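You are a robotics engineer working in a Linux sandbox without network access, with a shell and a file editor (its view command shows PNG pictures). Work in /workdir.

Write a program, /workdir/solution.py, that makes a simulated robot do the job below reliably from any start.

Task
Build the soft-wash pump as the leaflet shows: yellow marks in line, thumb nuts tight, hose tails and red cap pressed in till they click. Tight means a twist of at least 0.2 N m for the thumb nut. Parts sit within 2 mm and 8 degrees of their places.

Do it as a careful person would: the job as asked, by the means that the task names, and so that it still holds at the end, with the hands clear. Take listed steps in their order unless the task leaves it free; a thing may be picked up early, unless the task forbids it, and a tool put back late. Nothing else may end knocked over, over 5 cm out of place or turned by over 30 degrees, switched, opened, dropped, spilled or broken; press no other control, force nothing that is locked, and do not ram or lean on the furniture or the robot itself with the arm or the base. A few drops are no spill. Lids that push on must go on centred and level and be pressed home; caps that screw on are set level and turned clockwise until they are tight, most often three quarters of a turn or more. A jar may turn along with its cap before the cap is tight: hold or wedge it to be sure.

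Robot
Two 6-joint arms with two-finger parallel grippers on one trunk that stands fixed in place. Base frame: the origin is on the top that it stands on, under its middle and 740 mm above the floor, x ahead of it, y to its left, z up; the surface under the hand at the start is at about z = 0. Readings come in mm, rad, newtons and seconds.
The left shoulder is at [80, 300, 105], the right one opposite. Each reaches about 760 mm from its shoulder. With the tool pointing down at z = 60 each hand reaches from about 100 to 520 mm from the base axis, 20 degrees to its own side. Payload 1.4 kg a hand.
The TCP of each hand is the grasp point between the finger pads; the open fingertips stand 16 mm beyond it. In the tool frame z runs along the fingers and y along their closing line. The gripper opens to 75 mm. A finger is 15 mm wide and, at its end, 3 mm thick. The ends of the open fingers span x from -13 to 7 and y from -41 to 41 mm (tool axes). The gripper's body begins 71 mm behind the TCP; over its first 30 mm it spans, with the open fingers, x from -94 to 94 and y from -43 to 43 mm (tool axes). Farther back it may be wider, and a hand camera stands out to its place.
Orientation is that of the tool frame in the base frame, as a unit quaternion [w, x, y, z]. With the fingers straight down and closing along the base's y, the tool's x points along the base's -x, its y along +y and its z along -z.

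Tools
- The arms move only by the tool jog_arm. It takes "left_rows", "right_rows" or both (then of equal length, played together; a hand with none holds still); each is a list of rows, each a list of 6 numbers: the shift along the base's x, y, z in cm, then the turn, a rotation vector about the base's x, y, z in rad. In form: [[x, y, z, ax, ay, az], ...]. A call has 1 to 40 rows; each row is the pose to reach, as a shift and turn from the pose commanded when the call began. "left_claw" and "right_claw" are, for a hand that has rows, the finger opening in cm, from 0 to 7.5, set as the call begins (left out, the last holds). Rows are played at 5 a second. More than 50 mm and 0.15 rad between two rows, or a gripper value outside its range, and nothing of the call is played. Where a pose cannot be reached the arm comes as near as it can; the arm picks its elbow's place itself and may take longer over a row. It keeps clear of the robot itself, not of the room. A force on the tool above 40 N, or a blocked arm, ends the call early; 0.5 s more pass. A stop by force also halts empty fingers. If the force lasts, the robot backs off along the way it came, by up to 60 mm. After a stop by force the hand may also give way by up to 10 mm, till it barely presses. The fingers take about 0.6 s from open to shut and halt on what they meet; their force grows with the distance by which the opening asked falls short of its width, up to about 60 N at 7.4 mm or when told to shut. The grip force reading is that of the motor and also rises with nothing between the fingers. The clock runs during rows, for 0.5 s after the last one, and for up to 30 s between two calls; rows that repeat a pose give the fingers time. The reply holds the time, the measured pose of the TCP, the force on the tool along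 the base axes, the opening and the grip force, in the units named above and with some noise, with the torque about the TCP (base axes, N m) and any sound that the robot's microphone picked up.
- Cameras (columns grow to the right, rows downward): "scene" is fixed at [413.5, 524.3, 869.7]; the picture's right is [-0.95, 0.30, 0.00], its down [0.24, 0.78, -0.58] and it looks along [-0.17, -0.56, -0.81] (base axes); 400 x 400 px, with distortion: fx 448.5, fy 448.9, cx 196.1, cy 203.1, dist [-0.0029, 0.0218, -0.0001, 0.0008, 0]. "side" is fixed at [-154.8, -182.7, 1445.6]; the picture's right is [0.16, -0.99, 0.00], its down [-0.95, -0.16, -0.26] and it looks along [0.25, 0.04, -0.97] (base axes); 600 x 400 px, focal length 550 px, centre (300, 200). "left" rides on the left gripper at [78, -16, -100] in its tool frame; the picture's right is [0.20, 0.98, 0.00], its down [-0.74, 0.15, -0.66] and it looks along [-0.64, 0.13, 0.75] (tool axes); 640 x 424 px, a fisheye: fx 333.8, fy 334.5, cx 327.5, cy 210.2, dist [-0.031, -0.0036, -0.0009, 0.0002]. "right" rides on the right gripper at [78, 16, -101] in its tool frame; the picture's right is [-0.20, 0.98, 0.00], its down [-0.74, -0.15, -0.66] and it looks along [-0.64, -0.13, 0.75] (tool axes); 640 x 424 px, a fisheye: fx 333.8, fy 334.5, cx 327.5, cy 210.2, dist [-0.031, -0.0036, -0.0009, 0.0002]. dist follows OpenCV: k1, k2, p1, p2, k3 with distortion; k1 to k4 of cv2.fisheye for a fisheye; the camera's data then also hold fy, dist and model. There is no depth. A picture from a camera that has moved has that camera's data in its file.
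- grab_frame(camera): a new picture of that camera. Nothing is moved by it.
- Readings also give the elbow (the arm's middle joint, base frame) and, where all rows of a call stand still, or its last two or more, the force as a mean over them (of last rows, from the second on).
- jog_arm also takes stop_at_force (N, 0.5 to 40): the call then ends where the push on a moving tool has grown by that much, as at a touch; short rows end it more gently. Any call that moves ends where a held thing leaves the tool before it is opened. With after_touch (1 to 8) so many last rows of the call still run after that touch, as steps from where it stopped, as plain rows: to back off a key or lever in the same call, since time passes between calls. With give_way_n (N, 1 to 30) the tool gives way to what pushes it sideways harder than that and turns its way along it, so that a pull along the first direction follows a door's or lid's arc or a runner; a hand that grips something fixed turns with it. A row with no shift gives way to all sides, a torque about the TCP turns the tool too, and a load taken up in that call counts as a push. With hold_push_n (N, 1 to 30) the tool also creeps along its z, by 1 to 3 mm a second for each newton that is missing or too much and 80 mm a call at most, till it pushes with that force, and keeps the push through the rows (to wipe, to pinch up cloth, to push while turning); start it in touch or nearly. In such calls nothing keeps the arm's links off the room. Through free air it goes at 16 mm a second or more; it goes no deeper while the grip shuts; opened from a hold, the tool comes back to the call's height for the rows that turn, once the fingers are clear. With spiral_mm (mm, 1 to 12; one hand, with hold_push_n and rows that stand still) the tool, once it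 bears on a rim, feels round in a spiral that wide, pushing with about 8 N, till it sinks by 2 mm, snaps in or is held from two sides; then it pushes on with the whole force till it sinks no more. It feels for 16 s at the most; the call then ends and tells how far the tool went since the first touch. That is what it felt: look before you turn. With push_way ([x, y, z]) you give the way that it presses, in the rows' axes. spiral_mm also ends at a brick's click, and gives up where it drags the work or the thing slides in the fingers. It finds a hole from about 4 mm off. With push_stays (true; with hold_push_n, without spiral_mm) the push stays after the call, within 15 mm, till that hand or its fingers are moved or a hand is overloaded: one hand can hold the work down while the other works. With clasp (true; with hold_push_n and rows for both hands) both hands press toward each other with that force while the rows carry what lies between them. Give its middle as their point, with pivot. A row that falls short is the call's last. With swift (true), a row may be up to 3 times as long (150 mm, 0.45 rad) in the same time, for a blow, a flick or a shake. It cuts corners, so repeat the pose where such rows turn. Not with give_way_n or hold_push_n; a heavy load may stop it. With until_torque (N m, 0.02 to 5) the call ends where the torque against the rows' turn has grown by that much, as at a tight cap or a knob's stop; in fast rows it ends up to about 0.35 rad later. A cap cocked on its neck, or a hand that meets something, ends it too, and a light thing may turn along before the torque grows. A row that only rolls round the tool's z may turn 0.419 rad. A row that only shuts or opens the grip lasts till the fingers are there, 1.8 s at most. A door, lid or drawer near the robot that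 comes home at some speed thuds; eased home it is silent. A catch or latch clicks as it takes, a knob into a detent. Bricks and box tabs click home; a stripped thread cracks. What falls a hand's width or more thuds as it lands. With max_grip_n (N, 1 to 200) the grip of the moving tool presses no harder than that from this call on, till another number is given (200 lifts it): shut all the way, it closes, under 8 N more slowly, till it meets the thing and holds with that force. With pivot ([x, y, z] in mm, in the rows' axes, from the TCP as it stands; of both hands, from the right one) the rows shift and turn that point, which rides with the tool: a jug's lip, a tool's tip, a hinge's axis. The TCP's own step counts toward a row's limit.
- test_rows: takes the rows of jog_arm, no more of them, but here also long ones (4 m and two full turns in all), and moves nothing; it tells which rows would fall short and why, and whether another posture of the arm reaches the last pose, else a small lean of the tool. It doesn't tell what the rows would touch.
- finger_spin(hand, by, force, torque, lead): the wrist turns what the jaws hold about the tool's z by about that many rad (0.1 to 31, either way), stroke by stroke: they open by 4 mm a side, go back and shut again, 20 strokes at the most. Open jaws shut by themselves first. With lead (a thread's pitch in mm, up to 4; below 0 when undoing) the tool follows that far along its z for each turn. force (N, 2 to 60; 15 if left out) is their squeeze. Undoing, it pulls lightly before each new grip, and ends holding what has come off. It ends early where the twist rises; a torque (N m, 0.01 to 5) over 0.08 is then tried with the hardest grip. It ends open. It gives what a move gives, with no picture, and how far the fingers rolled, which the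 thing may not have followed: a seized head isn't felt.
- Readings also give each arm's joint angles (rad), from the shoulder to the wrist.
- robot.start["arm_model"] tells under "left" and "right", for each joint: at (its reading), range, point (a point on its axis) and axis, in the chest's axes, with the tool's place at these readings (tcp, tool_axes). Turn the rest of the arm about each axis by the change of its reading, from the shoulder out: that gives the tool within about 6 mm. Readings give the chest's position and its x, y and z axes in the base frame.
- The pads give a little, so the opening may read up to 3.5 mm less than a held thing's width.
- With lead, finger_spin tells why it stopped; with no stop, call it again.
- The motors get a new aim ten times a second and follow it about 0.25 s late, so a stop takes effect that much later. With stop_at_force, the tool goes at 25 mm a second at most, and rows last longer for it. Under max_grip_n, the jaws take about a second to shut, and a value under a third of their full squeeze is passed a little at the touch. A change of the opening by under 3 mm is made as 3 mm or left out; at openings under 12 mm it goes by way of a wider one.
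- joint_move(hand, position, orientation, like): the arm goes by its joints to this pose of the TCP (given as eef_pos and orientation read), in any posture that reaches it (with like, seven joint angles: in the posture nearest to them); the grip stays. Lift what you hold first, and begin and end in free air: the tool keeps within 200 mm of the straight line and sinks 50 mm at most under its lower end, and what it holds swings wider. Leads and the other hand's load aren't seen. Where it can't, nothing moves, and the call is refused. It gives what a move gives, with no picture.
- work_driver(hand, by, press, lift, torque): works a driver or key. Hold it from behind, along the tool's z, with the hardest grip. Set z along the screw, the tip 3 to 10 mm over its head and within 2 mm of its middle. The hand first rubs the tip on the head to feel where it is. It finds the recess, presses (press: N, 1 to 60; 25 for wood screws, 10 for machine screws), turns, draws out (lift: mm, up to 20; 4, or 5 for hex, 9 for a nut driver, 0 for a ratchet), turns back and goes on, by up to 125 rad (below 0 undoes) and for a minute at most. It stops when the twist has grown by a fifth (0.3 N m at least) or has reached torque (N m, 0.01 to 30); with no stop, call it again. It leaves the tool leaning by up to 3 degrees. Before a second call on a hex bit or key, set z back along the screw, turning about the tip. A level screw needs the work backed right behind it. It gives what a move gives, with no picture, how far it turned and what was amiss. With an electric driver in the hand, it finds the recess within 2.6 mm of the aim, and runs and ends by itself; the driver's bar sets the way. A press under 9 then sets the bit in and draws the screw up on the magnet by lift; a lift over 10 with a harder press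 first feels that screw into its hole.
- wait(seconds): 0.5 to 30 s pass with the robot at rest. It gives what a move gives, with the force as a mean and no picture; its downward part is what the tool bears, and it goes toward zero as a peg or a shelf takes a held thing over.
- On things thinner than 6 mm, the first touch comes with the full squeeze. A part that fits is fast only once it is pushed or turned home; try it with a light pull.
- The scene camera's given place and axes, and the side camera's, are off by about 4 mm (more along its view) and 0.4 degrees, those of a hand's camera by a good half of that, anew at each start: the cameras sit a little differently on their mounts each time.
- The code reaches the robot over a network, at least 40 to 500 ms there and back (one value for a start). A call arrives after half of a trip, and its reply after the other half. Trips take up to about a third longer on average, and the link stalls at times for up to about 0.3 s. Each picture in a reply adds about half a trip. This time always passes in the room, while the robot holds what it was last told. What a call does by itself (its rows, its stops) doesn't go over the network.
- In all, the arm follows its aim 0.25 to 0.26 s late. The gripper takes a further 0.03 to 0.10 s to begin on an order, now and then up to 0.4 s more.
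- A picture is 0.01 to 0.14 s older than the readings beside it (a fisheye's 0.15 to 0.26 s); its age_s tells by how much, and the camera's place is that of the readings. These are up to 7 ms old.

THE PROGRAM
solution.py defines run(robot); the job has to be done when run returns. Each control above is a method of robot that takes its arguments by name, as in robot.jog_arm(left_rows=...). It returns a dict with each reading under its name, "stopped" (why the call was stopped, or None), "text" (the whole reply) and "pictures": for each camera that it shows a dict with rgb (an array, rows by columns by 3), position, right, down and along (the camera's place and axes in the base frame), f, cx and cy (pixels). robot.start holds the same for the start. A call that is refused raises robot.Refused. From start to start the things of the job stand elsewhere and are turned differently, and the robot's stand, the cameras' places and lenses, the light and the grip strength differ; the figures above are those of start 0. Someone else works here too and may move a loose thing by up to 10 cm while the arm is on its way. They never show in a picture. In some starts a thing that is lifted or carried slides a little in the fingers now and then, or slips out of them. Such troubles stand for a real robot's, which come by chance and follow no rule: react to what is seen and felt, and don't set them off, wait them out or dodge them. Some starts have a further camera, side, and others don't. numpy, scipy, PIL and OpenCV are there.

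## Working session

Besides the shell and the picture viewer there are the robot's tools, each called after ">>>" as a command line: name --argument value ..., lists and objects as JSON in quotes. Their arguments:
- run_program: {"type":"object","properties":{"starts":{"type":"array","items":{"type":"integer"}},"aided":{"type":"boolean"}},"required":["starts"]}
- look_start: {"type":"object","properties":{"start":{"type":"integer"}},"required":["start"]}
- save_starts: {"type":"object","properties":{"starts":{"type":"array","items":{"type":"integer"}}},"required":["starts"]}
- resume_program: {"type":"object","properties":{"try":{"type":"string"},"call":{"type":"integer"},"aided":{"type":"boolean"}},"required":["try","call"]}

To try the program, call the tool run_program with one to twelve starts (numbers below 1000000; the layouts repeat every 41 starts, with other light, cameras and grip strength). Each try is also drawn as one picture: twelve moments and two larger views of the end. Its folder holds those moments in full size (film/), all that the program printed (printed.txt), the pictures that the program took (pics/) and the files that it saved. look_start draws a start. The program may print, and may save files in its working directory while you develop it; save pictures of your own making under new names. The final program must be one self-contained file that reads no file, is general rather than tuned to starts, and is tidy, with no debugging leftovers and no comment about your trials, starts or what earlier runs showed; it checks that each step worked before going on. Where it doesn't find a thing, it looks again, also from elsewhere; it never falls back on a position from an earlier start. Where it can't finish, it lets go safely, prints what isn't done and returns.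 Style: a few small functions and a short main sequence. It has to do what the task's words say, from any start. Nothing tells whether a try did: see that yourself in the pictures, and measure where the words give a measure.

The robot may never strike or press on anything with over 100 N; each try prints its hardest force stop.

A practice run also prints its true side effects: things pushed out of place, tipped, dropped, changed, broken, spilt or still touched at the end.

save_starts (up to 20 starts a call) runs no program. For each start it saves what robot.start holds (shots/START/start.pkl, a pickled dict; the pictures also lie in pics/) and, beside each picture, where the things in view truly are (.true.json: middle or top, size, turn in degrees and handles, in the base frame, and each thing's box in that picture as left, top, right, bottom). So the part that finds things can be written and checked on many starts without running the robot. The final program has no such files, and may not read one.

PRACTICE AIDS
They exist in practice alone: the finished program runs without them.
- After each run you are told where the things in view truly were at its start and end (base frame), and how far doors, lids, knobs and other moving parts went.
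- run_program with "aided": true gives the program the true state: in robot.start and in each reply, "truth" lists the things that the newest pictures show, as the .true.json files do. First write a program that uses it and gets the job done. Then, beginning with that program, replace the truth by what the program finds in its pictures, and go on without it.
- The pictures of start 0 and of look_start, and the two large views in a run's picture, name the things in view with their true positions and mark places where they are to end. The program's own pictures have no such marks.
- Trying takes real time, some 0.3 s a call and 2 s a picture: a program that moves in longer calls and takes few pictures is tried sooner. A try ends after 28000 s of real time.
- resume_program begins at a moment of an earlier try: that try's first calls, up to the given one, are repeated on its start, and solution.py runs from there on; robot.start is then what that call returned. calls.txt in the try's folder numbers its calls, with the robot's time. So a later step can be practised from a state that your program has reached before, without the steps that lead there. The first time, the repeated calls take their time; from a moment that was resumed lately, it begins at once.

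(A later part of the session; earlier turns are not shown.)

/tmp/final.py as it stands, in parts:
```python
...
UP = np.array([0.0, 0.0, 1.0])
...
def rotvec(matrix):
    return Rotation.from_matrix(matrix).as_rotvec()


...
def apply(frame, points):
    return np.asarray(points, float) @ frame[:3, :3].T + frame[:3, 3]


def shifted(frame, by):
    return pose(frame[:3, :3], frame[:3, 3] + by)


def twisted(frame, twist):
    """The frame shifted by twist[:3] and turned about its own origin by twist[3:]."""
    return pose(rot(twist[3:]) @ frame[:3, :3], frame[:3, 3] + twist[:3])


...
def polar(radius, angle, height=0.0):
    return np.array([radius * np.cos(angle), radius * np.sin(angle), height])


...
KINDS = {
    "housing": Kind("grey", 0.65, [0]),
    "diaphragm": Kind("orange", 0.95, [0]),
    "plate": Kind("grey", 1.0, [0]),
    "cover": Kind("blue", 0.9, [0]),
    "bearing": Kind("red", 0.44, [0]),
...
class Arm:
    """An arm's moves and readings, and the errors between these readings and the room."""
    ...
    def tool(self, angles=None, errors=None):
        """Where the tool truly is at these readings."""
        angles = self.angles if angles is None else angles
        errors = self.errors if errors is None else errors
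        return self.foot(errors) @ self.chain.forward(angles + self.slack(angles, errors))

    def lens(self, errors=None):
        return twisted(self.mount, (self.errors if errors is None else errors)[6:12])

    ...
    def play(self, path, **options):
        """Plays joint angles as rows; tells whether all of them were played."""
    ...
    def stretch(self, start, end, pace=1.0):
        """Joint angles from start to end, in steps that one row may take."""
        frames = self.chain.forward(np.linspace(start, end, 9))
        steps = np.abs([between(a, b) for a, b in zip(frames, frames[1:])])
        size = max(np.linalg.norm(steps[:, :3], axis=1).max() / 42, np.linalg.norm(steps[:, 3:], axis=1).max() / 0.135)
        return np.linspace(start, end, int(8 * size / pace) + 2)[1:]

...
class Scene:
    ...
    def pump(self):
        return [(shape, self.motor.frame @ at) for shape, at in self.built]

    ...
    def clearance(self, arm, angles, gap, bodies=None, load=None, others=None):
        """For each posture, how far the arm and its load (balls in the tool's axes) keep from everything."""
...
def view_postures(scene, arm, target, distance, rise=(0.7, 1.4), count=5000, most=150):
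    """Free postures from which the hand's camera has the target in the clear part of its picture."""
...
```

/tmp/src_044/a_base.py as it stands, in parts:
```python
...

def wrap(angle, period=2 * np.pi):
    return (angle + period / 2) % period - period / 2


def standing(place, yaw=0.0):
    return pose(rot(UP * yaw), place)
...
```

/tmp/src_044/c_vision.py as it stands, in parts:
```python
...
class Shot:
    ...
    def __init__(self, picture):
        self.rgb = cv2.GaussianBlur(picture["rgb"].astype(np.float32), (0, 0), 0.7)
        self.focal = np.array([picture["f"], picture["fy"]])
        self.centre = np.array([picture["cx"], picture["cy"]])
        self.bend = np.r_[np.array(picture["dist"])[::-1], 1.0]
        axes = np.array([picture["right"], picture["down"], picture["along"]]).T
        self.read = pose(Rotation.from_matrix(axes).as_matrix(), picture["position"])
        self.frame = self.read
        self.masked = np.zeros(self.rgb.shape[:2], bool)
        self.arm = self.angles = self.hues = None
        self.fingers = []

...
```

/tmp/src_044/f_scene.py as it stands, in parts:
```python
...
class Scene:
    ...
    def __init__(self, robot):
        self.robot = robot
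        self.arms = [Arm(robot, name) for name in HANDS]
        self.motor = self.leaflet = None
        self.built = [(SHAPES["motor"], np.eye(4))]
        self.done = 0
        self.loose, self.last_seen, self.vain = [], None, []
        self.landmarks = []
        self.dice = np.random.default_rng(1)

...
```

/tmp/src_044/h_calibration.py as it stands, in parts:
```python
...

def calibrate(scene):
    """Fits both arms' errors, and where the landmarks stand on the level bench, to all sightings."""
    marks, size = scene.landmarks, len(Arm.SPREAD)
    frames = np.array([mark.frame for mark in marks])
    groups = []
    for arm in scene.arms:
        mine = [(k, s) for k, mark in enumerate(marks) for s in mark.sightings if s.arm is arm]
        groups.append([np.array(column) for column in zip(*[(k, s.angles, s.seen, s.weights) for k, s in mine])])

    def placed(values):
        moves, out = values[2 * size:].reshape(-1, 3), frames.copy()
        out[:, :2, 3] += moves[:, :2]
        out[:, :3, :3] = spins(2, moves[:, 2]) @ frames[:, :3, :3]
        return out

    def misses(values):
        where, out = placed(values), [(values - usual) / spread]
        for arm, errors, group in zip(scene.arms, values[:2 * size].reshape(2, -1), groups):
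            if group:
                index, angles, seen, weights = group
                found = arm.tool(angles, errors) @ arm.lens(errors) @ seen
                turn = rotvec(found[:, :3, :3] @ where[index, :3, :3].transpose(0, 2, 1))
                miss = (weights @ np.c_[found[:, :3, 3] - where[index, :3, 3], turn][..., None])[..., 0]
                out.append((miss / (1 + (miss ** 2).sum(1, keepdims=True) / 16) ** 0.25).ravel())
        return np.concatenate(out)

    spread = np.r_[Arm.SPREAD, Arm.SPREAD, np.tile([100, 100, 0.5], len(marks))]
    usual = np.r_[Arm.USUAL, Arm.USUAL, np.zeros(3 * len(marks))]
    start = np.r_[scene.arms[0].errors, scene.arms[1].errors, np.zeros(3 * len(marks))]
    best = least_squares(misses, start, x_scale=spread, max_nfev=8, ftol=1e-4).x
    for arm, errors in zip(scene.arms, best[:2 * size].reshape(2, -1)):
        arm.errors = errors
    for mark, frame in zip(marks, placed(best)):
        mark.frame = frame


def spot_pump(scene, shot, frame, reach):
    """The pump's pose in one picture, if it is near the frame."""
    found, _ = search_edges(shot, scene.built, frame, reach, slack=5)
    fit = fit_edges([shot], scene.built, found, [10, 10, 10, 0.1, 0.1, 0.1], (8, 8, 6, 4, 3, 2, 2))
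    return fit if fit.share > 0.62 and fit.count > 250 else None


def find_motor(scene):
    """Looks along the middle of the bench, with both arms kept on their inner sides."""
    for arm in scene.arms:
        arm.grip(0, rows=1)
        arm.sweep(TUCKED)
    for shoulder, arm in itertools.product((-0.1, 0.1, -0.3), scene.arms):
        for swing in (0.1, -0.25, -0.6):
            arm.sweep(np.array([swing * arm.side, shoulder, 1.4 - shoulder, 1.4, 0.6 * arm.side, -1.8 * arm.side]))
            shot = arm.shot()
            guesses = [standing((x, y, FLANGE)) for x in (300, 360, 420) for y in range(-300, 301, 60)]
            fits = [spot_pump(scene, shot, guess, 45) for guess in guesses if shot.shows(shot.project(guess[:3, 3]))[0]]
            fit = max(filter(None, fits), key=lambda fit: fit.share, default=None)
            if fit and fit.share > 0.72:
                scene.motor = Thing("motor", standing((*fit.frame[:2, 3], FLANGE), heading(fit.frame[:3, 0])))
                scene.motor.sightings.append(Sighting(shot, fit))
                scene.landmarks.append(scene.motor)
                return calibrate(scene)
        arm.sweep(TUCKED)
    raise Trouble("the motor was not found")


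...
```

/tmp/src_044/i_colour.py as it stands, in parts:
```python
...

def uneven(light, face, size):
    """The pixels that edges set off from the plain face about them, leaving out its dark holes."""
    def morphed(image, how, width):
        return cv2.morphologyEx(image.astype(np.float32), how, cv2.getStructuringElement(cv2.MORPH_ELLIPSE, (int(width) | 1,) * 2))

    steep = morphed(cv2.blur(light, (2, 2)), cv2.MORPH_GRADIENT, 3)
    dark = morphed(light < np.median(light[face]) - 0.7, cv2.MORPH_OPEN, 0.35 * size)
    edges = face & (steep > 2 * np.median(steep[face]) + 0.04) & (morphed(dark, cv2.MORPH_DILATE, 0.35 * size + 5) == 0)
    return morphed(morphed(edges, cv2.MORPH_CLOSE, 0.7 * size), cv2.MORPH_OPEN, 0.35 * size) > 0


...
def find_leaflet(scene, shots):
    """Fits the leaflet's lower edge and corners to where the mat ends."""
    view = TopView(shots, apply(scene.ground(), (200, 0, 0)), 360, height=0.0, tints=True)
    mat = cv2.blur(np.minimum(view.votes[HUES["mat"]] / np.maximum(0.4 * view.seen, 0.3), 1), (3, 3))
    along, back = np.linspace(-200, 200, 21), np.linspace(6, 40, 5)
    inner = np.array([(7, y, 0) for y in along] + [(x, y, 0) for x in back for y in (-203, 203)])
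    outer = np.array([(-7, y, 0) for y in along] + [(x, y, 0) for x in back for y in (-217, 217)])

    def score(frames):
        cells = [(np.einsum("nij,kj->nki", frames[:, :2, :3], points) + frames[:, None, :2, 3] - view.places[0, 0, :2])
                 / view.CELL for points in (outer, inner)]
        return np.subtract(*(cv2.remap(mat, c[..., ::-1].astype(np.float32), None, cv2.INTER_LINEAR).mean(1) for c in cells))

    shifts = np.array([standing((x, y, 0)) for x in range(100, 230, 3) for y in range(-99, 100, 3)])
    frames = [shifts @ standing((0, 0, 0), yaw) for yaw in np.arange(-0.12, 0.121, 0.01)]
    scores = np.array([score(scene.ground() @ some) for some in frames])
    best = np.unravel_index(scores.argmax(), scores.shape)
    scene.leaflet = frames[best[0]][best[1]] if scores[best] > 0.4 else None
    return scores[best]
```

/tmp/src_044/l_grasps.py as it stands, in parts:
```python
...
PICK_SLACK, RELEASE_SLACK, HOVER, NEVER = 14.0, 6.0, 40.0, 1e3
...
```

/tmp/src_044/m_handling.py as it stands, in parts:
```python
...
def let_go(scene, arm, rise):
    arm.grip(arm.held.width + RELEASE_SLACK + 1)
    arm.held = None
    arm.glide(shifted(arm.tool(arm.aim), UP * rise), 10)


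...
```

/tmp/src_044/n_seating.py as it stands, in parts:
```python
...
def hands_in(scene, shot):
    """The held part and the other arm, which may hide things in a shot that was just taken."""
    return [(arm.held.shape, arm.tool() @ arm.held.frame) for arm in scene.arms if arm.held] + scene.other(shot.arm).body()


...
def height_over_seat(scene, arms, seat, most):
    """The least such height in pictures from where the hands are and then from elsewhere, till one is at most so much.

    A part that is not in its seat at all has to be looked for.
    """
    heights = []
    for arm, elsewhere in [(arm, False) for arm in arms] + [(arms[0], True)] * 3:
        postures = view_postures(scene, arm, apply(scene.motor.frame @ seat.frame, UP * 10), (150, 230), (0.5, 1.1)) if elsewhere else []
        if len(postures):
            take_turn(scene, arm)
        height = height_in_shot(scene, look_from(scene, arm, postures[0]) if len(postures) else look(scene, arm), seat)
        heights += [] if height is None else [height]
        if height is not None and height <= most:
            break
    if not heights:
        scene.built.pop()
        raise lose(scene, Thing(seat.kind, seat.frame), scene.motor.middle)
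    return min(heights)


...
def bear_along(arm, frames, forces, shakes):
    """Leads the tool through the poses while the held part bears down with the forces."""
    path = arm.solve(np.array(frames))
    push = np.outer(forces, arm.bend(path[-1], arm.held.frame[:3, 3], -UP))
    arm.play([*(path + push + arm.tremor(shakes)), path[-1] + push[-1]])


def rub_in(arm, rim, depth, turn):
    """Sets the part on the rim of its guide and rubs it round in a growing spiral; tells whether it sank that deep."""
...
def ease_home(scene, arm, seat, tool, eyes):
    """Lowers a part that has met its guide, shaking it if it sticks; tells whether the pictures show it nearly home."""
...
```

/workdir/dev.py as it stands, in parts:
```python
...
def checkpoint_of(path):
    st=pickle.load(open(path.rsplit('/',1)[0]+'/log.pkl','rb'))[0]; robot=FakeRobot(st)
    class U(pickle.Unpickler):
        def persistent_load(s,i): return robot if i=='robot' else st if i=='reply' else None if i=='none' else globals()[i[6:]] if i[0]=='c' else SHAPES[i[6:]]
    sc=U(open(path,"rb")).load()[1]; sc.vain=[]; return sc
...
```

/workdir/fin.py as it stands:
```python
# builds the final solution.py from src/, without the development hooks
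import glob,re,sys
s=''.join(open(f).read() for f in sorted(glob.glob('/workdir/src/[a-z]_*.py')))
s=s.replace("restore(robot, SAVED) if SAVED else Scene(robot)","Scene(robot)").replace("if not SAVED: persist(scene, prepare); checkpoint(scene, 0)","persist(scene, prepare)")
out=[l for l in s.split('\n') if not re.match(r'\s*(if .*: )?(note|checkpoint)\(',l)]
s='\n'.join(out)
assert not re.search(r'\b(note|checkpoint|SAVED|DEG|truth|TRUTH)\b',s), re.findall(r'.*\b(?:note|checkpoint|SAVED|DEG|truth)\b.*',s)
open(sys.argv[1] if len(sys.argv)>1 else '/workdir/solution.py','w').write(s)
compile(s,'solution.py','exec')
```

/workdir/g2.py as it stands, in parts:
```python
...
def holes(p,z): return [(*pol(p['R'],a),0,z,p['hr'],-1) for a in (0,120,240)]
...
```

```bash
cd /workdir && sed -n 1,145p src/l_grasps.py | grep -v "^\s*note("; cat src/m_handling.py src/o_nuts.py | grep -v "^\s*note("
```

```text
# ---------------------------------------------------------------- choosing grasps

# The band of a part that is gripped: its heights, its width and its distance from the axis.
Hold = namedtuple("Hold", "low high width aside", defaults=(0,))
HOLDS = {"housing": Hold(0, 20, 18, 43), "diaphragm": Hold(4, 16, 15.8), "plate": Hold(20, 30, 21.8),
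         "cover": Hold(18, 34, 38), "bearing": Hold(0, 12, 32), "piston": Hold(6.8, 15.6, 17.8),
         "inlet": Hold(6, 16, 15.4), "outlet": Hold(6, 16, 15.4), "nut": Hold(20, 32, 25.6),
         "tail": Hold(10, 22, 16.5), "cap": Hold(0, 24, 31.6)}
Move = namedtuple("Move", "arm grasp hold stop")
SIDES = 36
AROUND = np.array([standing((0, 0, 0), yaw) for yaw in np.arange(SIDES) * 2 * np.pi / SIDES])
PICK_SLACK, RELEASE_SLACK, HOVER, NEVER = 14.0, 6.0, 40.0, 1e3


@functools.lru_cache(None)
def grasps_of(kind):
    """Tool poses in the part's axes, by style and by side, and how poor the hold of each style is."""
    hold, styles, costs = HOLDS[kind], [], []
    band = np.array([(x, 0, z) for x in (-2, 0, 2) for z in np.linspace(hold.low, hold.high, 21)])
    slips = np.array([(0, 0, 0), (2.5, 0, 0), (-2.5, 0, 0), (0, 0, 3.5)])
    pitches = np.arange(-0.8, 0.85, 0.1) if kind in PLATES else np.arange(-2.75, 2.8, 0.125)
    for pitch, share, depth, aside in itertools.product(pitches, (0.35, 0.5, 0.7), (13, 11, 8, 4), {hold.aside, -hold.aside}):
        turn = rot((0, -pitch, 0)) @ TOOL_DOWN
        tool = pose(turn, (0, aside, hold.low + share * (hold.high - hold.low)) - turn @ (2.5 if depth > 9 else 0.5, 0, depth))
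        x, _, z = np.moveaxis(apply(inv(tool), band) + slips[:, None], -1, 0)
        inside = (x < FINGER_EDGE) & (z < 16) & (z > -12) & (x > np.maximum(z - 19, -10))
        overlaps = (hold.high - hold.low) * inside.mean(1)
        if overlaps[0] > 4.5:
            styles.append(tool)
            costs.append(10 * np.exp(-overlaps / 4).mean() + 1.5 * abs(pitch) + 4 * max(0, pitch - 1.1))
    return AROUND @ np.array(styles)[:, None], np.array(costs)


def strain(scene, arm, tools, gaps, rise, bodies):
    """How near the arm comes to its limits and to things when it sinks to these poses, with the two finger gaps."""
    flat = tools.reshape(-1, 4, 4)
    cost = np.full(len(flat), NEVER)
    corners = np.r_[FINGER_BALLS[[0, 2, -1]] + (0, gaps[0] / 2, 0, 0), [(88, 18, -108, 21)]]
    corners = np.r_[corners, corners * (1, -1, 1, 1)]
    good = np.flatnonzero((flat[:, 2, :3] @ corners[:, :3].T + flat[:, 2, 3:] - corners[:, 3]).min(1) > 0)
    paths = arm.solve(np.array([pose(None, UP * height) @ flat[good] for height in (0, 3, rise / 2, rise)]))
    room = np.minimum(arm.chain.room(paths), 1.35 - np.abs(paths[..., 4])).min(0)
    clear, home = np.where(room > 0.04, 99.0, -1), scene.other(arm).home
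    for path, gap in zip(paths, gaps * 2):
        if (clear > 0.5).any():
            clear[clear > 0.5] = np.minimum(clear[clear > 0.5], scene.clearance(arm, path[clear > 0.5], gap, bodies, others=home))
    cost[good] = np.where(clear > 0.5, 8 * np.exp(-clear.clip(0) / 1.5) + 6 * np.exp(-room.clip(0) / 0.08)
                          + 0.4 * paths[0, :, 4] ** 2 + 0.1 * paths[0, :, 5] ** 2, NEVER)
    return cost.reshape(tools.shape[:-2])


def free_spots(scene, thing):
    """Places on the mat with room for the thing: one between the arms, one before each, then any."""
    spots = np.array([(x, y, 0.0) for x in range(90, 480, 15) for y in range(-540, 541, 15)])
    room = scene.gaps(spots + 5 * UP, 0.0, scene.bodies(thing), 200, floor=False) - thing.shape.radius
    aims = [(220, 0, 0), (280, 250, 0), (280, -250, 0)]
    while True:
        aim = aims.pop(0) if aims else np.r_[scene.dice.uniform((120, -400), (450, 400)), 0]
        spot = spots[np.argmax(4 * room.clip(None, 45) - 500 * (room < 15) - np.linalg.norm(spots - aim, axis=1))]
        room[np.linalg.norm(spots - spot, axis=1) < 40] = 0
        yield spot


class Stop:
    """A pose in which a part can be left, that in which it then rests, and the cost of each grasp for both."""

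    def __init__(self, release, rest, leave, take):
        self.release, self.rest, self.leave, self.take = release, rest, leave, take


def grasp_costs(scene, kind, frame, slacks, rise, bodies):
    tools, gaps = frame @ grasps_of(kind)[0], [HOLDS[kind].width + slack for slack in slacks]
    return np.array([strain(scene, arm, tools, gaps, rise, bodies) for arm in scene.arms])


def stops_at(scene, thing, spot):
    """The poses in which the thing could be put down at the spot, to be gripped anew."""
    shape, bodies = thing.shape, scene.bodies(thing)

    def costs(frame):
        return grasp_costs(scene, thing.kind, frame, [PICK_SLACK] * 2, HOVER, bodies)

    rest = standing(spot)
    if thing.kind in PLATES:
        cost = costs(rest)
        return [Stop(*[rest @ AROUND[k]] * 2, *[np.roll(cost, -k, 2)] * 2) for k in range(SIDES)]
    stops = [Stop(rest, rest, *[costs(rest)] * 2)] if thing.kind != "tail" else []
    if lean(thing.frame) > 0.5:
        tilt = max(tilt for tilt in KINDS[thing.kind].rests if tilt < 2)
        for yaw in scene.dice.uniform(0, 2 * np.pi) + np.arange(6) * np.pi / 3:
            rest = shape.resting(tilt, yaw, spot)
            take = costs(rest)
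            release = shape.resting(tilt + 0.33, yaw, spot) if lean(thing.frame) > 2.5 else rest
            stops.append(Stop(release, rest, take if release is rest else costs(release), take))
    return stops


def shunned(scene, thing, tools):
    """A cost for tool poses that are like those that were tried in vain."""
    return sum(8 * np.exp(((tools[..., :3, :3] * vain[:3, :3]).sum((-2, -1)) - 3) / 0.15) for vain in scene.failures(thing))


def plan_move(scene, thing, seats, rise):
    """The move that takes the thing toward its seat, with the stop to leave it at if it can't go straight there."""
    kind, grasps, hold_costs = thing.kind, grasps_of(thing.kind)[0], grasps_of(thing.kind)[1][:, None]

    def link(take, leave):
        return take + hold_costs + (leave if kind in PLATES else leave.min(2, keepdims=True))

    start = grasp_costs(scene, kind, thing.frame, [PICK_SLACK] * 2, HOVER, scene.bodies())
    goal = np.min([grasp_costs(scene, kind, seat, (RELEASE_SLACK, 0), rise, scene.bodies(thing)) for seat in seats], 0)
    best, stop, stops = link(start, goal), None, []
    for tries, spot in zip(range(7), free_spots(scene, thing)):
        if best.min() < 9 + 4 * tries or start.min() >= NEVER:
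            break
        stops += stops_at(scene, thing, spot)
        to_go = np.array([link(each.take, goal).min() for each in stops])
        for near in [stops[k] for k in np.argsort(to_go)[:4]]:
            to_go = np.minimum(to_go, [link(each.take, near.leave).min() + 5 + to_go[stops.index(near)] for each in stops])
        for each, rest in zip(stops, to_go):
            costs = link(start, each.leave) + 5 + rest
            if costs.min() < best.min():
                best, stop = costs, each
    tools = thing.frame @ grasps
    for _ in range(60):
        arm, style, side = np.unravel_index((best + shunned(scene, thing, tools)).argmin(), best.shape)
        if best[arm, style, side] >= NEVER:
            break
        if all(scene.arms[arm].may_reach(shifted(tools[style, side], UP * height)) for height in (0, HOVER + 5)):
            return Move(scene.arms[arm], grasps[style, side], HOLDS[kind], stop)
        scene.vain.append(tools[style, side])
        best[arm, style, side] = NEVER
    return None


def plan_rescue(scene, thing):
    """A move that only gets a small part out of a tight place, gripped askew by any of its steps or by its ends."""
    def tools(values):
        yaw, roll, pitch, height, depth = values.reshape(5, -1)
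        frames = np.tile(np.eye(4), (len(yaw), 1, 1))
        frames[:, :3, :3] = spins(2, yaw) @ spins(0, roll) @ spins(1, pitch) @ TOOL_DOWN
        frames[:, :3, 3] = apply(thing.frame, np.outer(height, UP)) - frames[:, :3, 2] * depth[:, None] - 2.5 * frames[:, :3, 0]


# ---------------------------------------------------------------- picking up and putting down

def lose(scene, thing, place):
    """Forgets where the thing is, so that it will be looked for."""
    scene.loose = [other for other in scene.loose if other is not thing]
    scene.last_seen = place
    return Trouble(f"the {thing.kind} is not where it was")


def inspect(scene, shots, thing):
    """The part that pictures from close by show at the thing's place, or None if the last one shows none."""
    shot, others = shots[-1], scene.bodies(thing)
    read_unexplained(scene, shots, thing)
    start = search_edges(shot, thing.body, thing.frame, 25, others)[0]
    near = fit_edges([shot], thing.body, start, RESTING, others=others, guess=thing.frame).frame
    near = shifted(thing.frame, near[:3, 3] - thing.frame[:3, 3])
    if thing.kind in PLATES:
        found = turn_plate(shots, thing.kind, near, others)
        found.frame = min(found.frame @ turns_of(thing.kind), key=lambda frame: np.linalg.norm(between(near, frame)[3:]))
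    else:
        found = small_part(scene, shots, KINDS, KINDS[thing.kind].hue, thing.middle, others, Thing(thing.kind, near))
        if found.kind == "piston" and abs(found.frame[2, 2]) > 0.95:
            found = right_way_up(shots, found, others)
        found.frame = aligned(pose(thing.frame[:3, :3], found.frame[:3, 3]), found.frame[:3, 2])
    plain = found.edges > 0.35 and fill(shot, found.kind, found.frame) > 0.45 * KINDS[found.kind].share
    return found if plain else None


def alike(thing, found):
    return (found is not None and found.kind == thing.kind and np.linalg.norm(found.middle - thing.middle) < 18
            and np.linalg.norm(between(thing.frame, found.frame)[3:]) < 0.22)


def approach(scene, arm, thing, grasp):
    """Brings the hand over the thing and makes sure that it lies as was thought, in doubt also from above.

    Gives the picture from over the thing.
    """
    shot = look_from(scene, arm, arm.solve(shifted(thing.frame @ grasp, UP * HOVER)))
    found = inspect(scene, [shot], thing)
    sure = alike(thing, found) and found.edges > 0.55
    postures = [] if sure else view_postures(scene, arm, thing.middle, (160, 240), (0.85, 1.45), 15000)
    if len(postures):
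        nearest = postures[np.linalg.norm(postures - arm.aim, axis=1).argmin()]
        found = inspect(scene, [shot, look_from(scene, arm, nearest)], thing)
    if found is None:
        raise lose(scene, thing, thing.middle)
    if not alike(thing, found):
        scene.loose[scene.loose.index(thing)] = found
        scene.vain.pop()
        raise Trouble(f"the {thing.kind} lies otherwise than was thought")
    thing.frame = found.frame
    return look_from(scene, arm, arm.solve(shifted(thing.frame @ grasp, UP * HOVER))) if len(postures) else shot


def locate(scene, shots, thing, reach):
    """Fits a resting thing anew in pictures from close by, the last of which is new."""
    views, others = [shot.close_up() for shot in shots], scene.bodies(thing)
    start = search_edges(views[-1], thing.body, thing.frame, reach, others)[0]
    fit = fit_edges(views, thing.body, start, RESTING, others=others, guess=thing.frame)
    if fit.share < 0.3:
        raise lose(scene, thing, thing.middle)
    thing.frame = fit.frame


def close_on(arm, width):
    """Shuts the fingers gently, and hard only if they meet the width: a hard grip would flick a part that sits badly away."""
    arm.grip(0, max_grip_n=6)
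    arm.grip(0 if arm.gap > width - 2.5 else width + PICK_SLACK, max_grip_n=200)


def pick(scene, thing, move):
    arm, grasp, hold, _ = move
    scene.vain.append(thing.frame @ grasp)
    take_turn(scene, arm, hold.width + PICK_SLACK)
    shots = [approach(scene, arm, thing, grasp)]
    locate(scene, shots, thing, 8)
    arm.glide(shifted(thing.frame @ grasp, UP * 12))
    arm.settle(0.015, 8)
    shots.append(look(scene, arm))
    locate(scene, shots, thing, 8)
    for _ in range(3):
        free = arm.reach(thing.frame @ grasp)
        locate(scene, shots + [look(scene, arm)], thing, 4)
        miss = arm.away_from(thing.frame @ grasp)
        if not (free and 1.8 < miss < 10):
            break
    found = inv(arm.tool()) @ thing.frame
    if miss < 6:
        close_on(arm, hold.width)
    if not -4.5 < arm.gap - hold.width < 2.5:
        arm.grip(hold.width + PICK_SLACK)
        arm.glide(shifted(arm.tool(), UP * HOVER))
        raise Trouble(f"the {thing.kind} was missed")
    arm.held = Thing(thing.kind, squeezed(found, grasp, hold))
    arm.held.width = hold.width
    scene.loose.remove(thing)
    scene.vain.pop()
    arm.glide(shifted(arm.tool(arm.aim), UP * HOVER), 12, 0)
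    refit_held(scene, look(scene, arm), 1.0)


def squeezed(frame, grasp, hold):
    """A part's frame in the tool's axes once the closing fingers have centred it and turned it square."""
    band = pose(None, UP * (hold.low + hold.high) / 2)
    frame = aligned(frame @ band, unit(frame[:3, 2] * ((0, 1, 0) if abs(frame[1, 2]) > 0.85 else (1, 0, 1))))
    frame[1, 3] = (inv(grasp) @ band)[1, 3]
    return frame @ inv(band)


def check_grip(scene, arm):
    if arm.gap < arm.held.width - 5:
        thing, arm.held = arm.held, None
        raise lose(scene, thing, arm.tool()[:3, 3])


def refit_held(scene, shot, sideways=0.2):
    """Measures where the part sits in the fingers, between which it can slide and tilt."""
    arm, held = shot.arm, shot.arm.held
    check_grip(scene, arm)
    view, tool = shot.close_up(), arm.tool(shot.angles)
    others, guess = scene.pump() if held.kind not in PLATES else [], tool @ held.frame
    axes, turn = np.kron(np.eye(2), tool[:3, :3]), 0.04 if held.kind in PLATES else 0.015
    prior = axes @ np.diag(np.array([0.5, sideways, 0.5, turn, turn, turn]) ** -2) @ axes.T
    starts = [guess, search_edges(view, held.body, guess, 16, others)[0]]
    starts += [guess @ standing((0, 0, 0), yaw) for yaw in (-0.2, -0.1, 0.1, 0.2) if held.kind in PLATES]
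    fits = [fit_edges([view], held.body, start, prior, (4, 3, 2, 2), others, guess) for start in starts]
    fit = max(fits, key=lambda fit: fit.share + (fit is fits[0]) * (0.03 if held.kind in PLATES else 0.1))
    held.frame = inv(tool) @ fit.frame


def let_go(scene, arm, rise):
    arm.grip(arm.held.width + RELEASE_SLACK + 1)
    arm.held = None
    arm.glide(shifted(arm.tool(arm.aim), UP * rise), 10)


def best_tool(scene, arm, frames, rise):
    """The tool pose that brings the held part to one of the frames most easily, or None."""
    tools = frames @ inv(arm.held.frame)
    costs = strain(scene, arm, tools, [arm.held.width + RELEASE_SLACK, arm.gap], rise, scene.bodies())
    if costs.min() < NEVER: note(None, 'best tool', costs.min())
    return tools[costs.argmin()] if costs.min() < NEVER else None


def other_stops(scene, thing):
    """Any stops at which the thing can rest, on free spots."""
    for spot, tilt in itertools.product(itertools.islice(free_spots(scene, thing), 10), KINDS[thing.kind].rests):
        for yaw in np.arange(12 if thing.kind in PLATES or 0 < tilt < FLIPPED else 1) * np.pi / 6:
            yield Stop(*[thing.shape.resting(tilt, yaw, spot)] * 2, None, None)


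def put_down(scene, arm, *planned):
    """Leaves the held part at the planned stop, or else at any other; a little above it if the fingers are in the way."""
    kind = arm.held.kind
    for stop, above in itertools.product([*planned, *other_stops(scene, arm.held)], (0, 3, 6)):
        tool = best_tool(scene, arm, shifted(stop.release, UP * above) @ (AROUND[:1] if kind in PLATES else AROUND), HOVER)
        if tool is not None:
            break
    else:
        raise Trouble(f"no place was found to put the {kind} down")
    park(scene, scene.other(arm))
    travel(scene, arm, arm.solve(shifted(tool, UP * HOVER)))
    check_grip(scene, arm)
    arm.glide(shifted(tool, UP * 8))
    arm.settle(0.015, 8)
    arm.glide(shifted(tool, -UP), 3)
    let_go(scene, arm, HOVER)
    scene.loose.append(Thing(kind, stop.rest))


# ---------------------------------------------------------------- screwing the nuts down

NUT_PITCH, NUT_TRAVEL = 1.0, 6.0
FREE_TWIST = 0.12  # the most that the joints' friction shows while the nut runs free, in N m
FULL_TWIST = 0.55


def clockwise_run(costs):
    """The sides, in clockwise order, of the longest run on which the hand is well free."""
    free = np.r_[False, np.tile(costs[::-1] < 3, 2), False]
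    runs = np.flatnonzero(np.diff(free)).reshape(-1, 2)
    first, end = max(runs, key=np.diff, default=(0, 0))
    return (SIDES - 1 - np.arange(first, min(end, first + SIDES))) % SIDES


def plan_strokes(scene, nut):
    """The arm, and the grasps through which it turns the nut farthest in one stroke."""
    grasps, hold_costs = grasps_of("nut")
    costs = grasp_costs(scene, "nut", nut, [PICK_SLACK] * 2, 25, scene.bodies())
    options = [(arm, grasps[style], clockwise_run(cost), hold_costs[style])
               for arm, styles in zip(scene.arms, costs) for style, cost in enumerate(styles)]
    arm, sides, run, _ = max(options, key=lambda option: len(option[2]) - 1.5 * option[3])
    if len(run) < 4:
        raise Trouble("the hands have no room to turn the nut")
    return arm, sides[run]


def stroke(arm, nut, grasps):
    """Grips the nut, turns it clockwise till the twist is full, opens and swings back.

    Gives the twist at the end, or None if the grip failed, and the share of the stroke that was made.
    """
    claw, width = arm.name + "_claw", HOLDS["nut"].width
    path = arm.solve(nut @ grasps)
    path = np.vstack([path[0]] + [arm.stretch(a, b) for a, b in zip(path[:-1:2], path[2::2])])
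    turned_all = arm.play([path[0]] * 4 + [*path, path[-1], path[-1]], until_torque=FULL_TWIST, **{claw: 0})
    twist = arm.reply[arm.name + "_moment"][2] if turned_all else FULL_TWIST if "torque grew" in arm.reply["text"] else None
    twist = twist if abs(arm.gap - width) < 4 else None
    reached = np.abs(path - arm.aim).max(1).argmin()
    arm.play([arm.aim] * 4 + [*arm.stretch(arm.aim, path[reached])[:-1], *path[reached::-1], path[0]], **{claw: (width + PICK_SLACK) / 10})
    if not turned_all:
        arm.settle(0.012, 6)
    return twist, reached / (len(path) - 1)


def tighten(scene, seat):
    """Screws down the nut that stands on its stud, till it resists in three strokes running."""
    home = seat._replace(frame=shifted(seat.frame, -UP * NUT_TRAVEL))
    arm, grasps = plan_strokes(scene, scene.motor.frame @ home.frame)
    grasps = grasps[:(len(grasps) - 1) // 2 * 2 + 1]
    height, lead = scene.built[-1][1][2, 3] - home.frame[2, 3], NUT_PITCH * (len(grasps) - 1) / SIDES
    take_turn(scene, arm, HOLDS["nut"].width + PICK_SLACK)
    shot = look_from(scene, arm, arm.solve(shifted(scene.motor.frame @ seat.frame @ grasps[0], UP * 25)))
    nut = sight_pump(scene, shot).frame @ home.frame
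    arm.glide(shifted(nut, UP * height) @ grasps[0])
    arm.settle()
    twists, tight = [], False
    while not tight and len(twists) < 1.5 * NUT_TRAVEL / lead:
        twist, share = stroke(arm, shifted(nut, UP * height), grasps)
        if twist is None:
            break
        twists.append(twist)
        height = max(0.0, height - share * lead)
        tight = len(twists) > 2 and min(twists[-3:]) > min(np.median(twists), FREE_TWIST) + 0.1
    arm.glide(shifted(arm.tool(arm.aim), UP * 30))
    scene.built[-1] = (SHAPES["nut"], home.frame)
    height = height_over_seat(scene, [arm], home, 1.5)
    if height > 1.5 or not tight:
        scene.built[-1] = (SHAPES["nut"], shifted(home.frame, UP * max(0.0, height)))
        raise Trouble("the nut did not get tight")
```

```bash
cd /workdir && grep -n "note(" src/h_calibration.py src/k_survey.py src/i_colour.py && python3 - <<'E'
import re
p='src/h_calibration.py'; s=open(p).read()
a=s.index('def calibrate(scene):'); b=s.index('def spot_pump(')
s=s[:a]+'''def calibrate(scene):
    """Fits both arms' errors, and where the motor stands on the level bench, to all sightings."""
    sightings = [[(s.angles, s.seen, s.weights) for s in scene.motor.sightings if s.arm is arm] for arm in scene.arms]
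    spread, usual = np.r_[Arm.SPREAD, Arm.SPREAD, 100, 100, 0.5], np.r_[Arm.USUAL, Arm.USUAL, 0, 0, 0]

    def placed(values):
        return twisted(scene.motor.frame, np.r_[values[-3:-1], 0, 0, 0, values[-1]])

    def misses(values):
        motor, out = placed(values), [(values - usual) / spread]
        for arm, errors, mine in zip(scene.arms, values[:-3].reshape(2, -1), sightings):
            if mine:
                angles, seen, weights = map(np.array, zip(*mine))
                found = arm.tool(angles, errors) @ arm.lens(errors) @ seen
                miss = np.c_[found[:, :3, 3] - motor[:3, 3], rotvec(found[:, :3, :3] @ motor[:3, :3].T)]
                miss = (weights @ miss[..., None])[..., 0]
                out.append((miss / (1 + (miss ** 2).sum(1, keepdims=True) / 16) ** 0.25).ravel())
        return np.concatenate(out)

    start = np.r_[scene.arms[0].errors, scene.arms[1].errors, 0, 0, 0]
    best = least_squares(misses, start, x_scale=spread, max_nfev=8, ftol=1e-4).x
    for arm, errors in zip(scene.arms, best[:-3].reshape(2, -1)):
        arm.errors = errors
    scene.motor.frame = placed(best)


'''+s[b:]
s=s.replace("                scene.landmarks.append(scene.motor)\n","")
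open(p,'w').write(s)
def sub(p,a,b):
    s=open(p).read(); assert a in s,(p,a); open(p,'w').write(s.replace(a,b))
sub('src/f_scene.py',"        self.landmarks = []\n","")
sub('src/i_colour.py',"    return scores[best]\n","")
sub('src/c_vision.py',"self.arm = self.angles = self.hues = None","self.arm = self.angles = self.gap = self.others = self.hues = self.tints = None")
sub('fin.py',"s='\\n'.join(out)\n","s=re.sub(r'\\n{4,}','\\n\\n\\n','\\n'.join(out))\n")
E
cat > q42.py <<'E'
from dev import *
old=open('/tmp/src_044/h_calibration.py').read(); old=old[old.index('def calibrate'):old.index('def spot_pump')].replace('def calibrate','def calibrate_old'); exec(old)
for r in ('313','322'):
    res=[]
    for f in (calibrate_old,calibrate):
        sc=checkpoint_of(f'runs/044_start{r}/cp_9.pkl')
        for a in sc.arms: a.errors=Arm.USUAL
        t=time.time(); f(sc); res.append(np.r_[sc.arms[0].errors,sc.arms[1].errors,sc.motor.frame.ravel()]); print(round(time.time()-t,2),end=' ')
    print(np.abs(res[0]-res[1]).max())
E
python3 q42.py; python3 fin.py /tmp/final.py && python3 - <<'E'
import ast,re,collections
s=open('/tmp/final.py').read(); t=ast.parse(s)
names=collections.Counter(re.findall(r'[A-Za-z_]\w*',s))
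for n in ast.walk(t):
    if isinstance(n,(ast.FunctionDef,ast.ClassDef)) and names[n.name]<2: print('unused def',n.name)
    if isinstance(n,ast.FunctionDef):
        st={x.id for x in ast.walk(n) if isinstance(x,ast.Name) and isinstance(x.ctx,ast.Store)}|{a.arg for a in n.args.args}
        ld={x.id for x in ast.walk(n) if isinstance(x,ast.Name) and isinstance(x.ctx,ast.Load)}
        u=st-ld-{'_','self'}
        if u: print(n.name,u)
for n in t.body:
    if isinstance(n,ast.Assign):
        for x in ast.walk(n):
            if isinstance(x,ast.Name) and isinstance(x.ctx,ast.Store) and names[x.id]<2: print('unused const',x.id)
at=collections.Counter((x.attr,type(x.ctx).__name__) for x in ast.walk(t) if isinstance(x,ast.Attribute))
print([a for a,c in at if c=='Store' and (a,'Load') not in at])
print(max(map(len,s.split('\n'))), sum(len(l)>130 for l in s.split('\n')))
print([l.strip() for l in s.split('\n') if re.search(r'\b(start \d|trial|earlier run|debug|TODO)',l)])
E
```

```text
src/k_survey.py:52:    note(None, 'SURVEY', [shot.n for shot in shots])
src/k_survey.py:64:    note(None, 'AROUND', place, [shot.n for shot in shots])
0.31 0.3 0.0
0.33 0.33 0.0
unused def wrap
let_go {'scene'}
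[]
144 9
[]
```

```bash
cd /workdir && python3 - <<'E'
def sub(p,a,b):
    s=open(p).read(); assert a in s,(p,a); open(p,'w').write(s.replace(a,b))
sub('src/a_base.py','''def wrap(angle, period=2 * np.pi):
    return (angle + period / 2) % period - period / 2


''','')
sub('src/m_handling.py','let_go(scene, arm','let_go(arm')
sub('src/n_seating.py','let_go(scene, arm','let_go(arm')
E
grep -n "wrap(" src/*.py dbg.py aid.py; python3 fin.py /tmp/final.py; awk 'length>128{print NR": "$0}' /tmp/final.py
```

```text
1034:         return cv2.morphologyEx(image.astype(np.float32), how, cv2.getStructuringElement(cv2.MORPH_ELLIPSE, (int(width) | 1,) * 2))
1073:     around = cv2.morphologyEx(cv2.morphologyEx(light, cv2.MORPH_CLOSE, np.ones((size,) * 2)), cv2.MORPH_OPEN, np.ones((3 * size,) * 2))
1220:         sums = [cv2.matchTemplate(image, region.astype(np.float32), cv2.TM_CCORR) for image in (*cv2.split(logs), (logs ** 2).sum(2))]
1276:             guesses += [(kind, frame, area, 0.08 * (rank == 0) - 0.15 * (hue != KINDS[kind].hue)) for frame, area in slid[:count // 3]]
1519:             clear[clear > 0.5] = np.minimum(clear[clear > 0.5], scene.clearance(arm, path[clear > 0.5], gap, bodies, others=home))
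1888:     target, others = pump.frame @ seat.frame, [(shape, pump.frame @ at) for shape, at in scene.built[:-1]] + hands_in(scene, shot)
1904:         postures = view_postures(scene, arm, apply(scene.motor.frame @ seat.frame, UP * 10), (150, 230), (0.5, 1.1)) if elsewhere else []
1929:     bear_along(arm, [shifted(rim, UP * height) for height in heights], force * (-heights / 2).clip(0), np.r_[0.018, 0.015, 0.012, [0.009] * 10])
1936:         bear_along(arm, [shifted(middle, polar(0.9 * np.sqrt(k + 1), turn + k * np.pi / 3, -2)) for k in steps], [force] * 12, [0.009] * 12)
1995:         if rub_in(arm, shifted(tool, UP * seat.lead), min(2.5, 0.55 * seat.lead), turn) and ease_home(scene, arm, seat, tool, eyes):
2089:     arm.play([arm.aim] * 4 + [*arm.stretch(arm.aim, path[reached])[:-1], *path[reached::-1], path[0]], **{claw: (width + PICK_SLACK) / 10})
```

```bash
cd /workdir && python3 - <<'E'
def sub(p,a,b):
    s=open(p).read(); assert a in s,(p,a); open(p,'w').write(s.replace(a,b))
sub('src/i_colour.py','''def uneven(light, face, size):
    """The pixels that edges set off from the plain face about them, leaving out its dark holes."""
    def morphed(image, how, width):
        return cv2.morphologyEx(image.astype(np.float32), how, cv2.getStructuringElement(cv2.MORPH_ELLIPSE, (int(width) | 1,) * 2))

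''','''def morphed(image, how, width):
    disc = cv2.getStructuringElement(cv2.MORPH_ELLIPSE, (int(width) | 1,) * 2)
    return cv2.morphologyEx(image.astype(np.float32), how, disc)


def uneven(light, face, size):
    """The pixels that edges set off from the plain face about them, leaving out its dark holes."""
''')
sub('src/i_colour.py','''    around = cv2.morphologyEx(cv2.morphologyEx(light, cv2.MORPH_CLOSE, np.ones((size,) * 2)), cv2.MORPH_OPEN, np.ones((3 * size,) * 2))
''','''    around = cv2.morphologyEx(light, cv2.MORPH_CLOSE, np.ones((size,) * 2))
    around = cv2.morphologyEx(around, cv2.MORPH_OPEN, np.ones((3 * size,) * 2))
''')
sub('src/j_identify.py','''        sums = [cv2.matchTemplate(image, region.astype(np.float32), cv2.TM_CCORR) for image in (*cv2.split(logs), (logs ** 2).sum(2))]
''','''        images = *cv2.split(logs), (logs ** 2).sum(2)
        sums = [cv2.matchTemplate(image, region.astype(np.float32), cv2.TM_CCORR) for image in images]
''')
sub('src/j_identify.py','''            guesses += [(kind, frame, area, 0.08 * (rank == 0) - 0.15 * (hue != KINDS[kind].hue)) for frame, area in slid[:count // 3]]
''','''            bonus = 0.08 * (rank == 0) - 0.15 * (hue != KINDS[kind].hue)
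            guesses += [(kind, frame, area, bonus) for frame, area in slid[:count // 3]]
''')
sub('src/l_grasps.py','''        if (clear > 0.5).any():
            clear[clear > 0.5] = np.minimum(clear[clear > 0.5], scene.clearance(arm, path[clear > 0.5], gap, bodies, others=home))
''','''        free = clear > 0.5
        if free.any():
            clear[free] = np.minimum(clear[free], scene.clearance(arm, path[free], gap, bodies, others=home))
''')
sub('src/n_seating.py','''    target, others = pump.frame @ seat.frame, [(shape, pump.frame @ at) for shape, at in scene.built[:-1]] + hands_in(scene, shot)
''','''    target = pump.frame @ seat.frame
    others = [(shape, pump.frame @ at) for shape, at in scene.built[:-1]] + hands_in(scene, shot)
''')
sub('src/n_seating.py','''    heights = []
    for arm, elsewhere in [(arm, False) for arm in arms] + [(arms[0], True)] * 3:
        postures = view_postures(scene, arm, apply(scene.motor.frame @ seat.frame, UP * 10), (150, 230), (0.5, 1.1)) if elsewhere else []
''','''    heights, place = [], apply(scene.motor.frame @ seat.frame, UP * 10)
    for arm, elsewhere in [(arm, False) for arm in arms] + [(arms[0], True)] * 3:
        postures = view_postures(scene, arm, place, (150, 230), (0.5, 1.1)) if elsewhere else []
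''')
sub('src/n_seating.py','''    bear_along(arm, [shifted(rim, UP * height) for height in heights], force * (-heights / 2).clip(0), np.r_[0.018, 0.015, 0.012, [0.009] * 10])
''','''    shakes = np.r_[0.018, 0.015, 0.012, [0.009] * 10]
    bear_along(arm, [shifted(rim, UP * height) for height in heights], force * (-heights / 2).clip(0), shakes)
''')
sub('src/n_seating.py','''        bear_along(arm, [shifted(middle, polar(0.9 * np.sqrt(k + 1), turn + k * np.pi / 3, -2)) for k in steps], [force] * 12, [0.009] * 12)
''','''        spiral = [shifted(middle, polar(0.9 * np.sqrt(k + 1), turn + k * np.pi / 3, -2)) for k in steps]
        bear_along(arm, spiral, [force] * 12, [0.009] * 12)
''')
sub('src/n_seating.py','''        if rub_in(arm, shifted(tool, UP * seat.lead), min(2.5, 0.55 * seat.lead), turn) and ease_home(scene, arm, seat, tool, eyes):
''','''        entered = rub_in(arm, shifted(tool, UP * seat.lead), min(2.5, 0.55 * seat.lead), turn)
        if entered and ease_home(scene, arm, seat, tool, eyes):
''')
sub('src/o_nuts.py','''    arm.play([arm.aim] * 4 + [*arm.stretch(arm.aim, path[reached])[:-1], *path[reached::-1], path[0]], **{claw: (width + PICK_SLACK) / 10})
''','''    back = [*arm.stretch(arm.aim, path[reached])[:-1], *path[reached::-1], path[0]]
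    arm.play([arm.aim] * 4 + back, **{claw: (width + PICK_SLACK) / 10})
''')
E
python3 fin.py /tmp/final.py; awk 'length>128' /tmp/final.py; ./mk.sh
```

```text
(no output)
```

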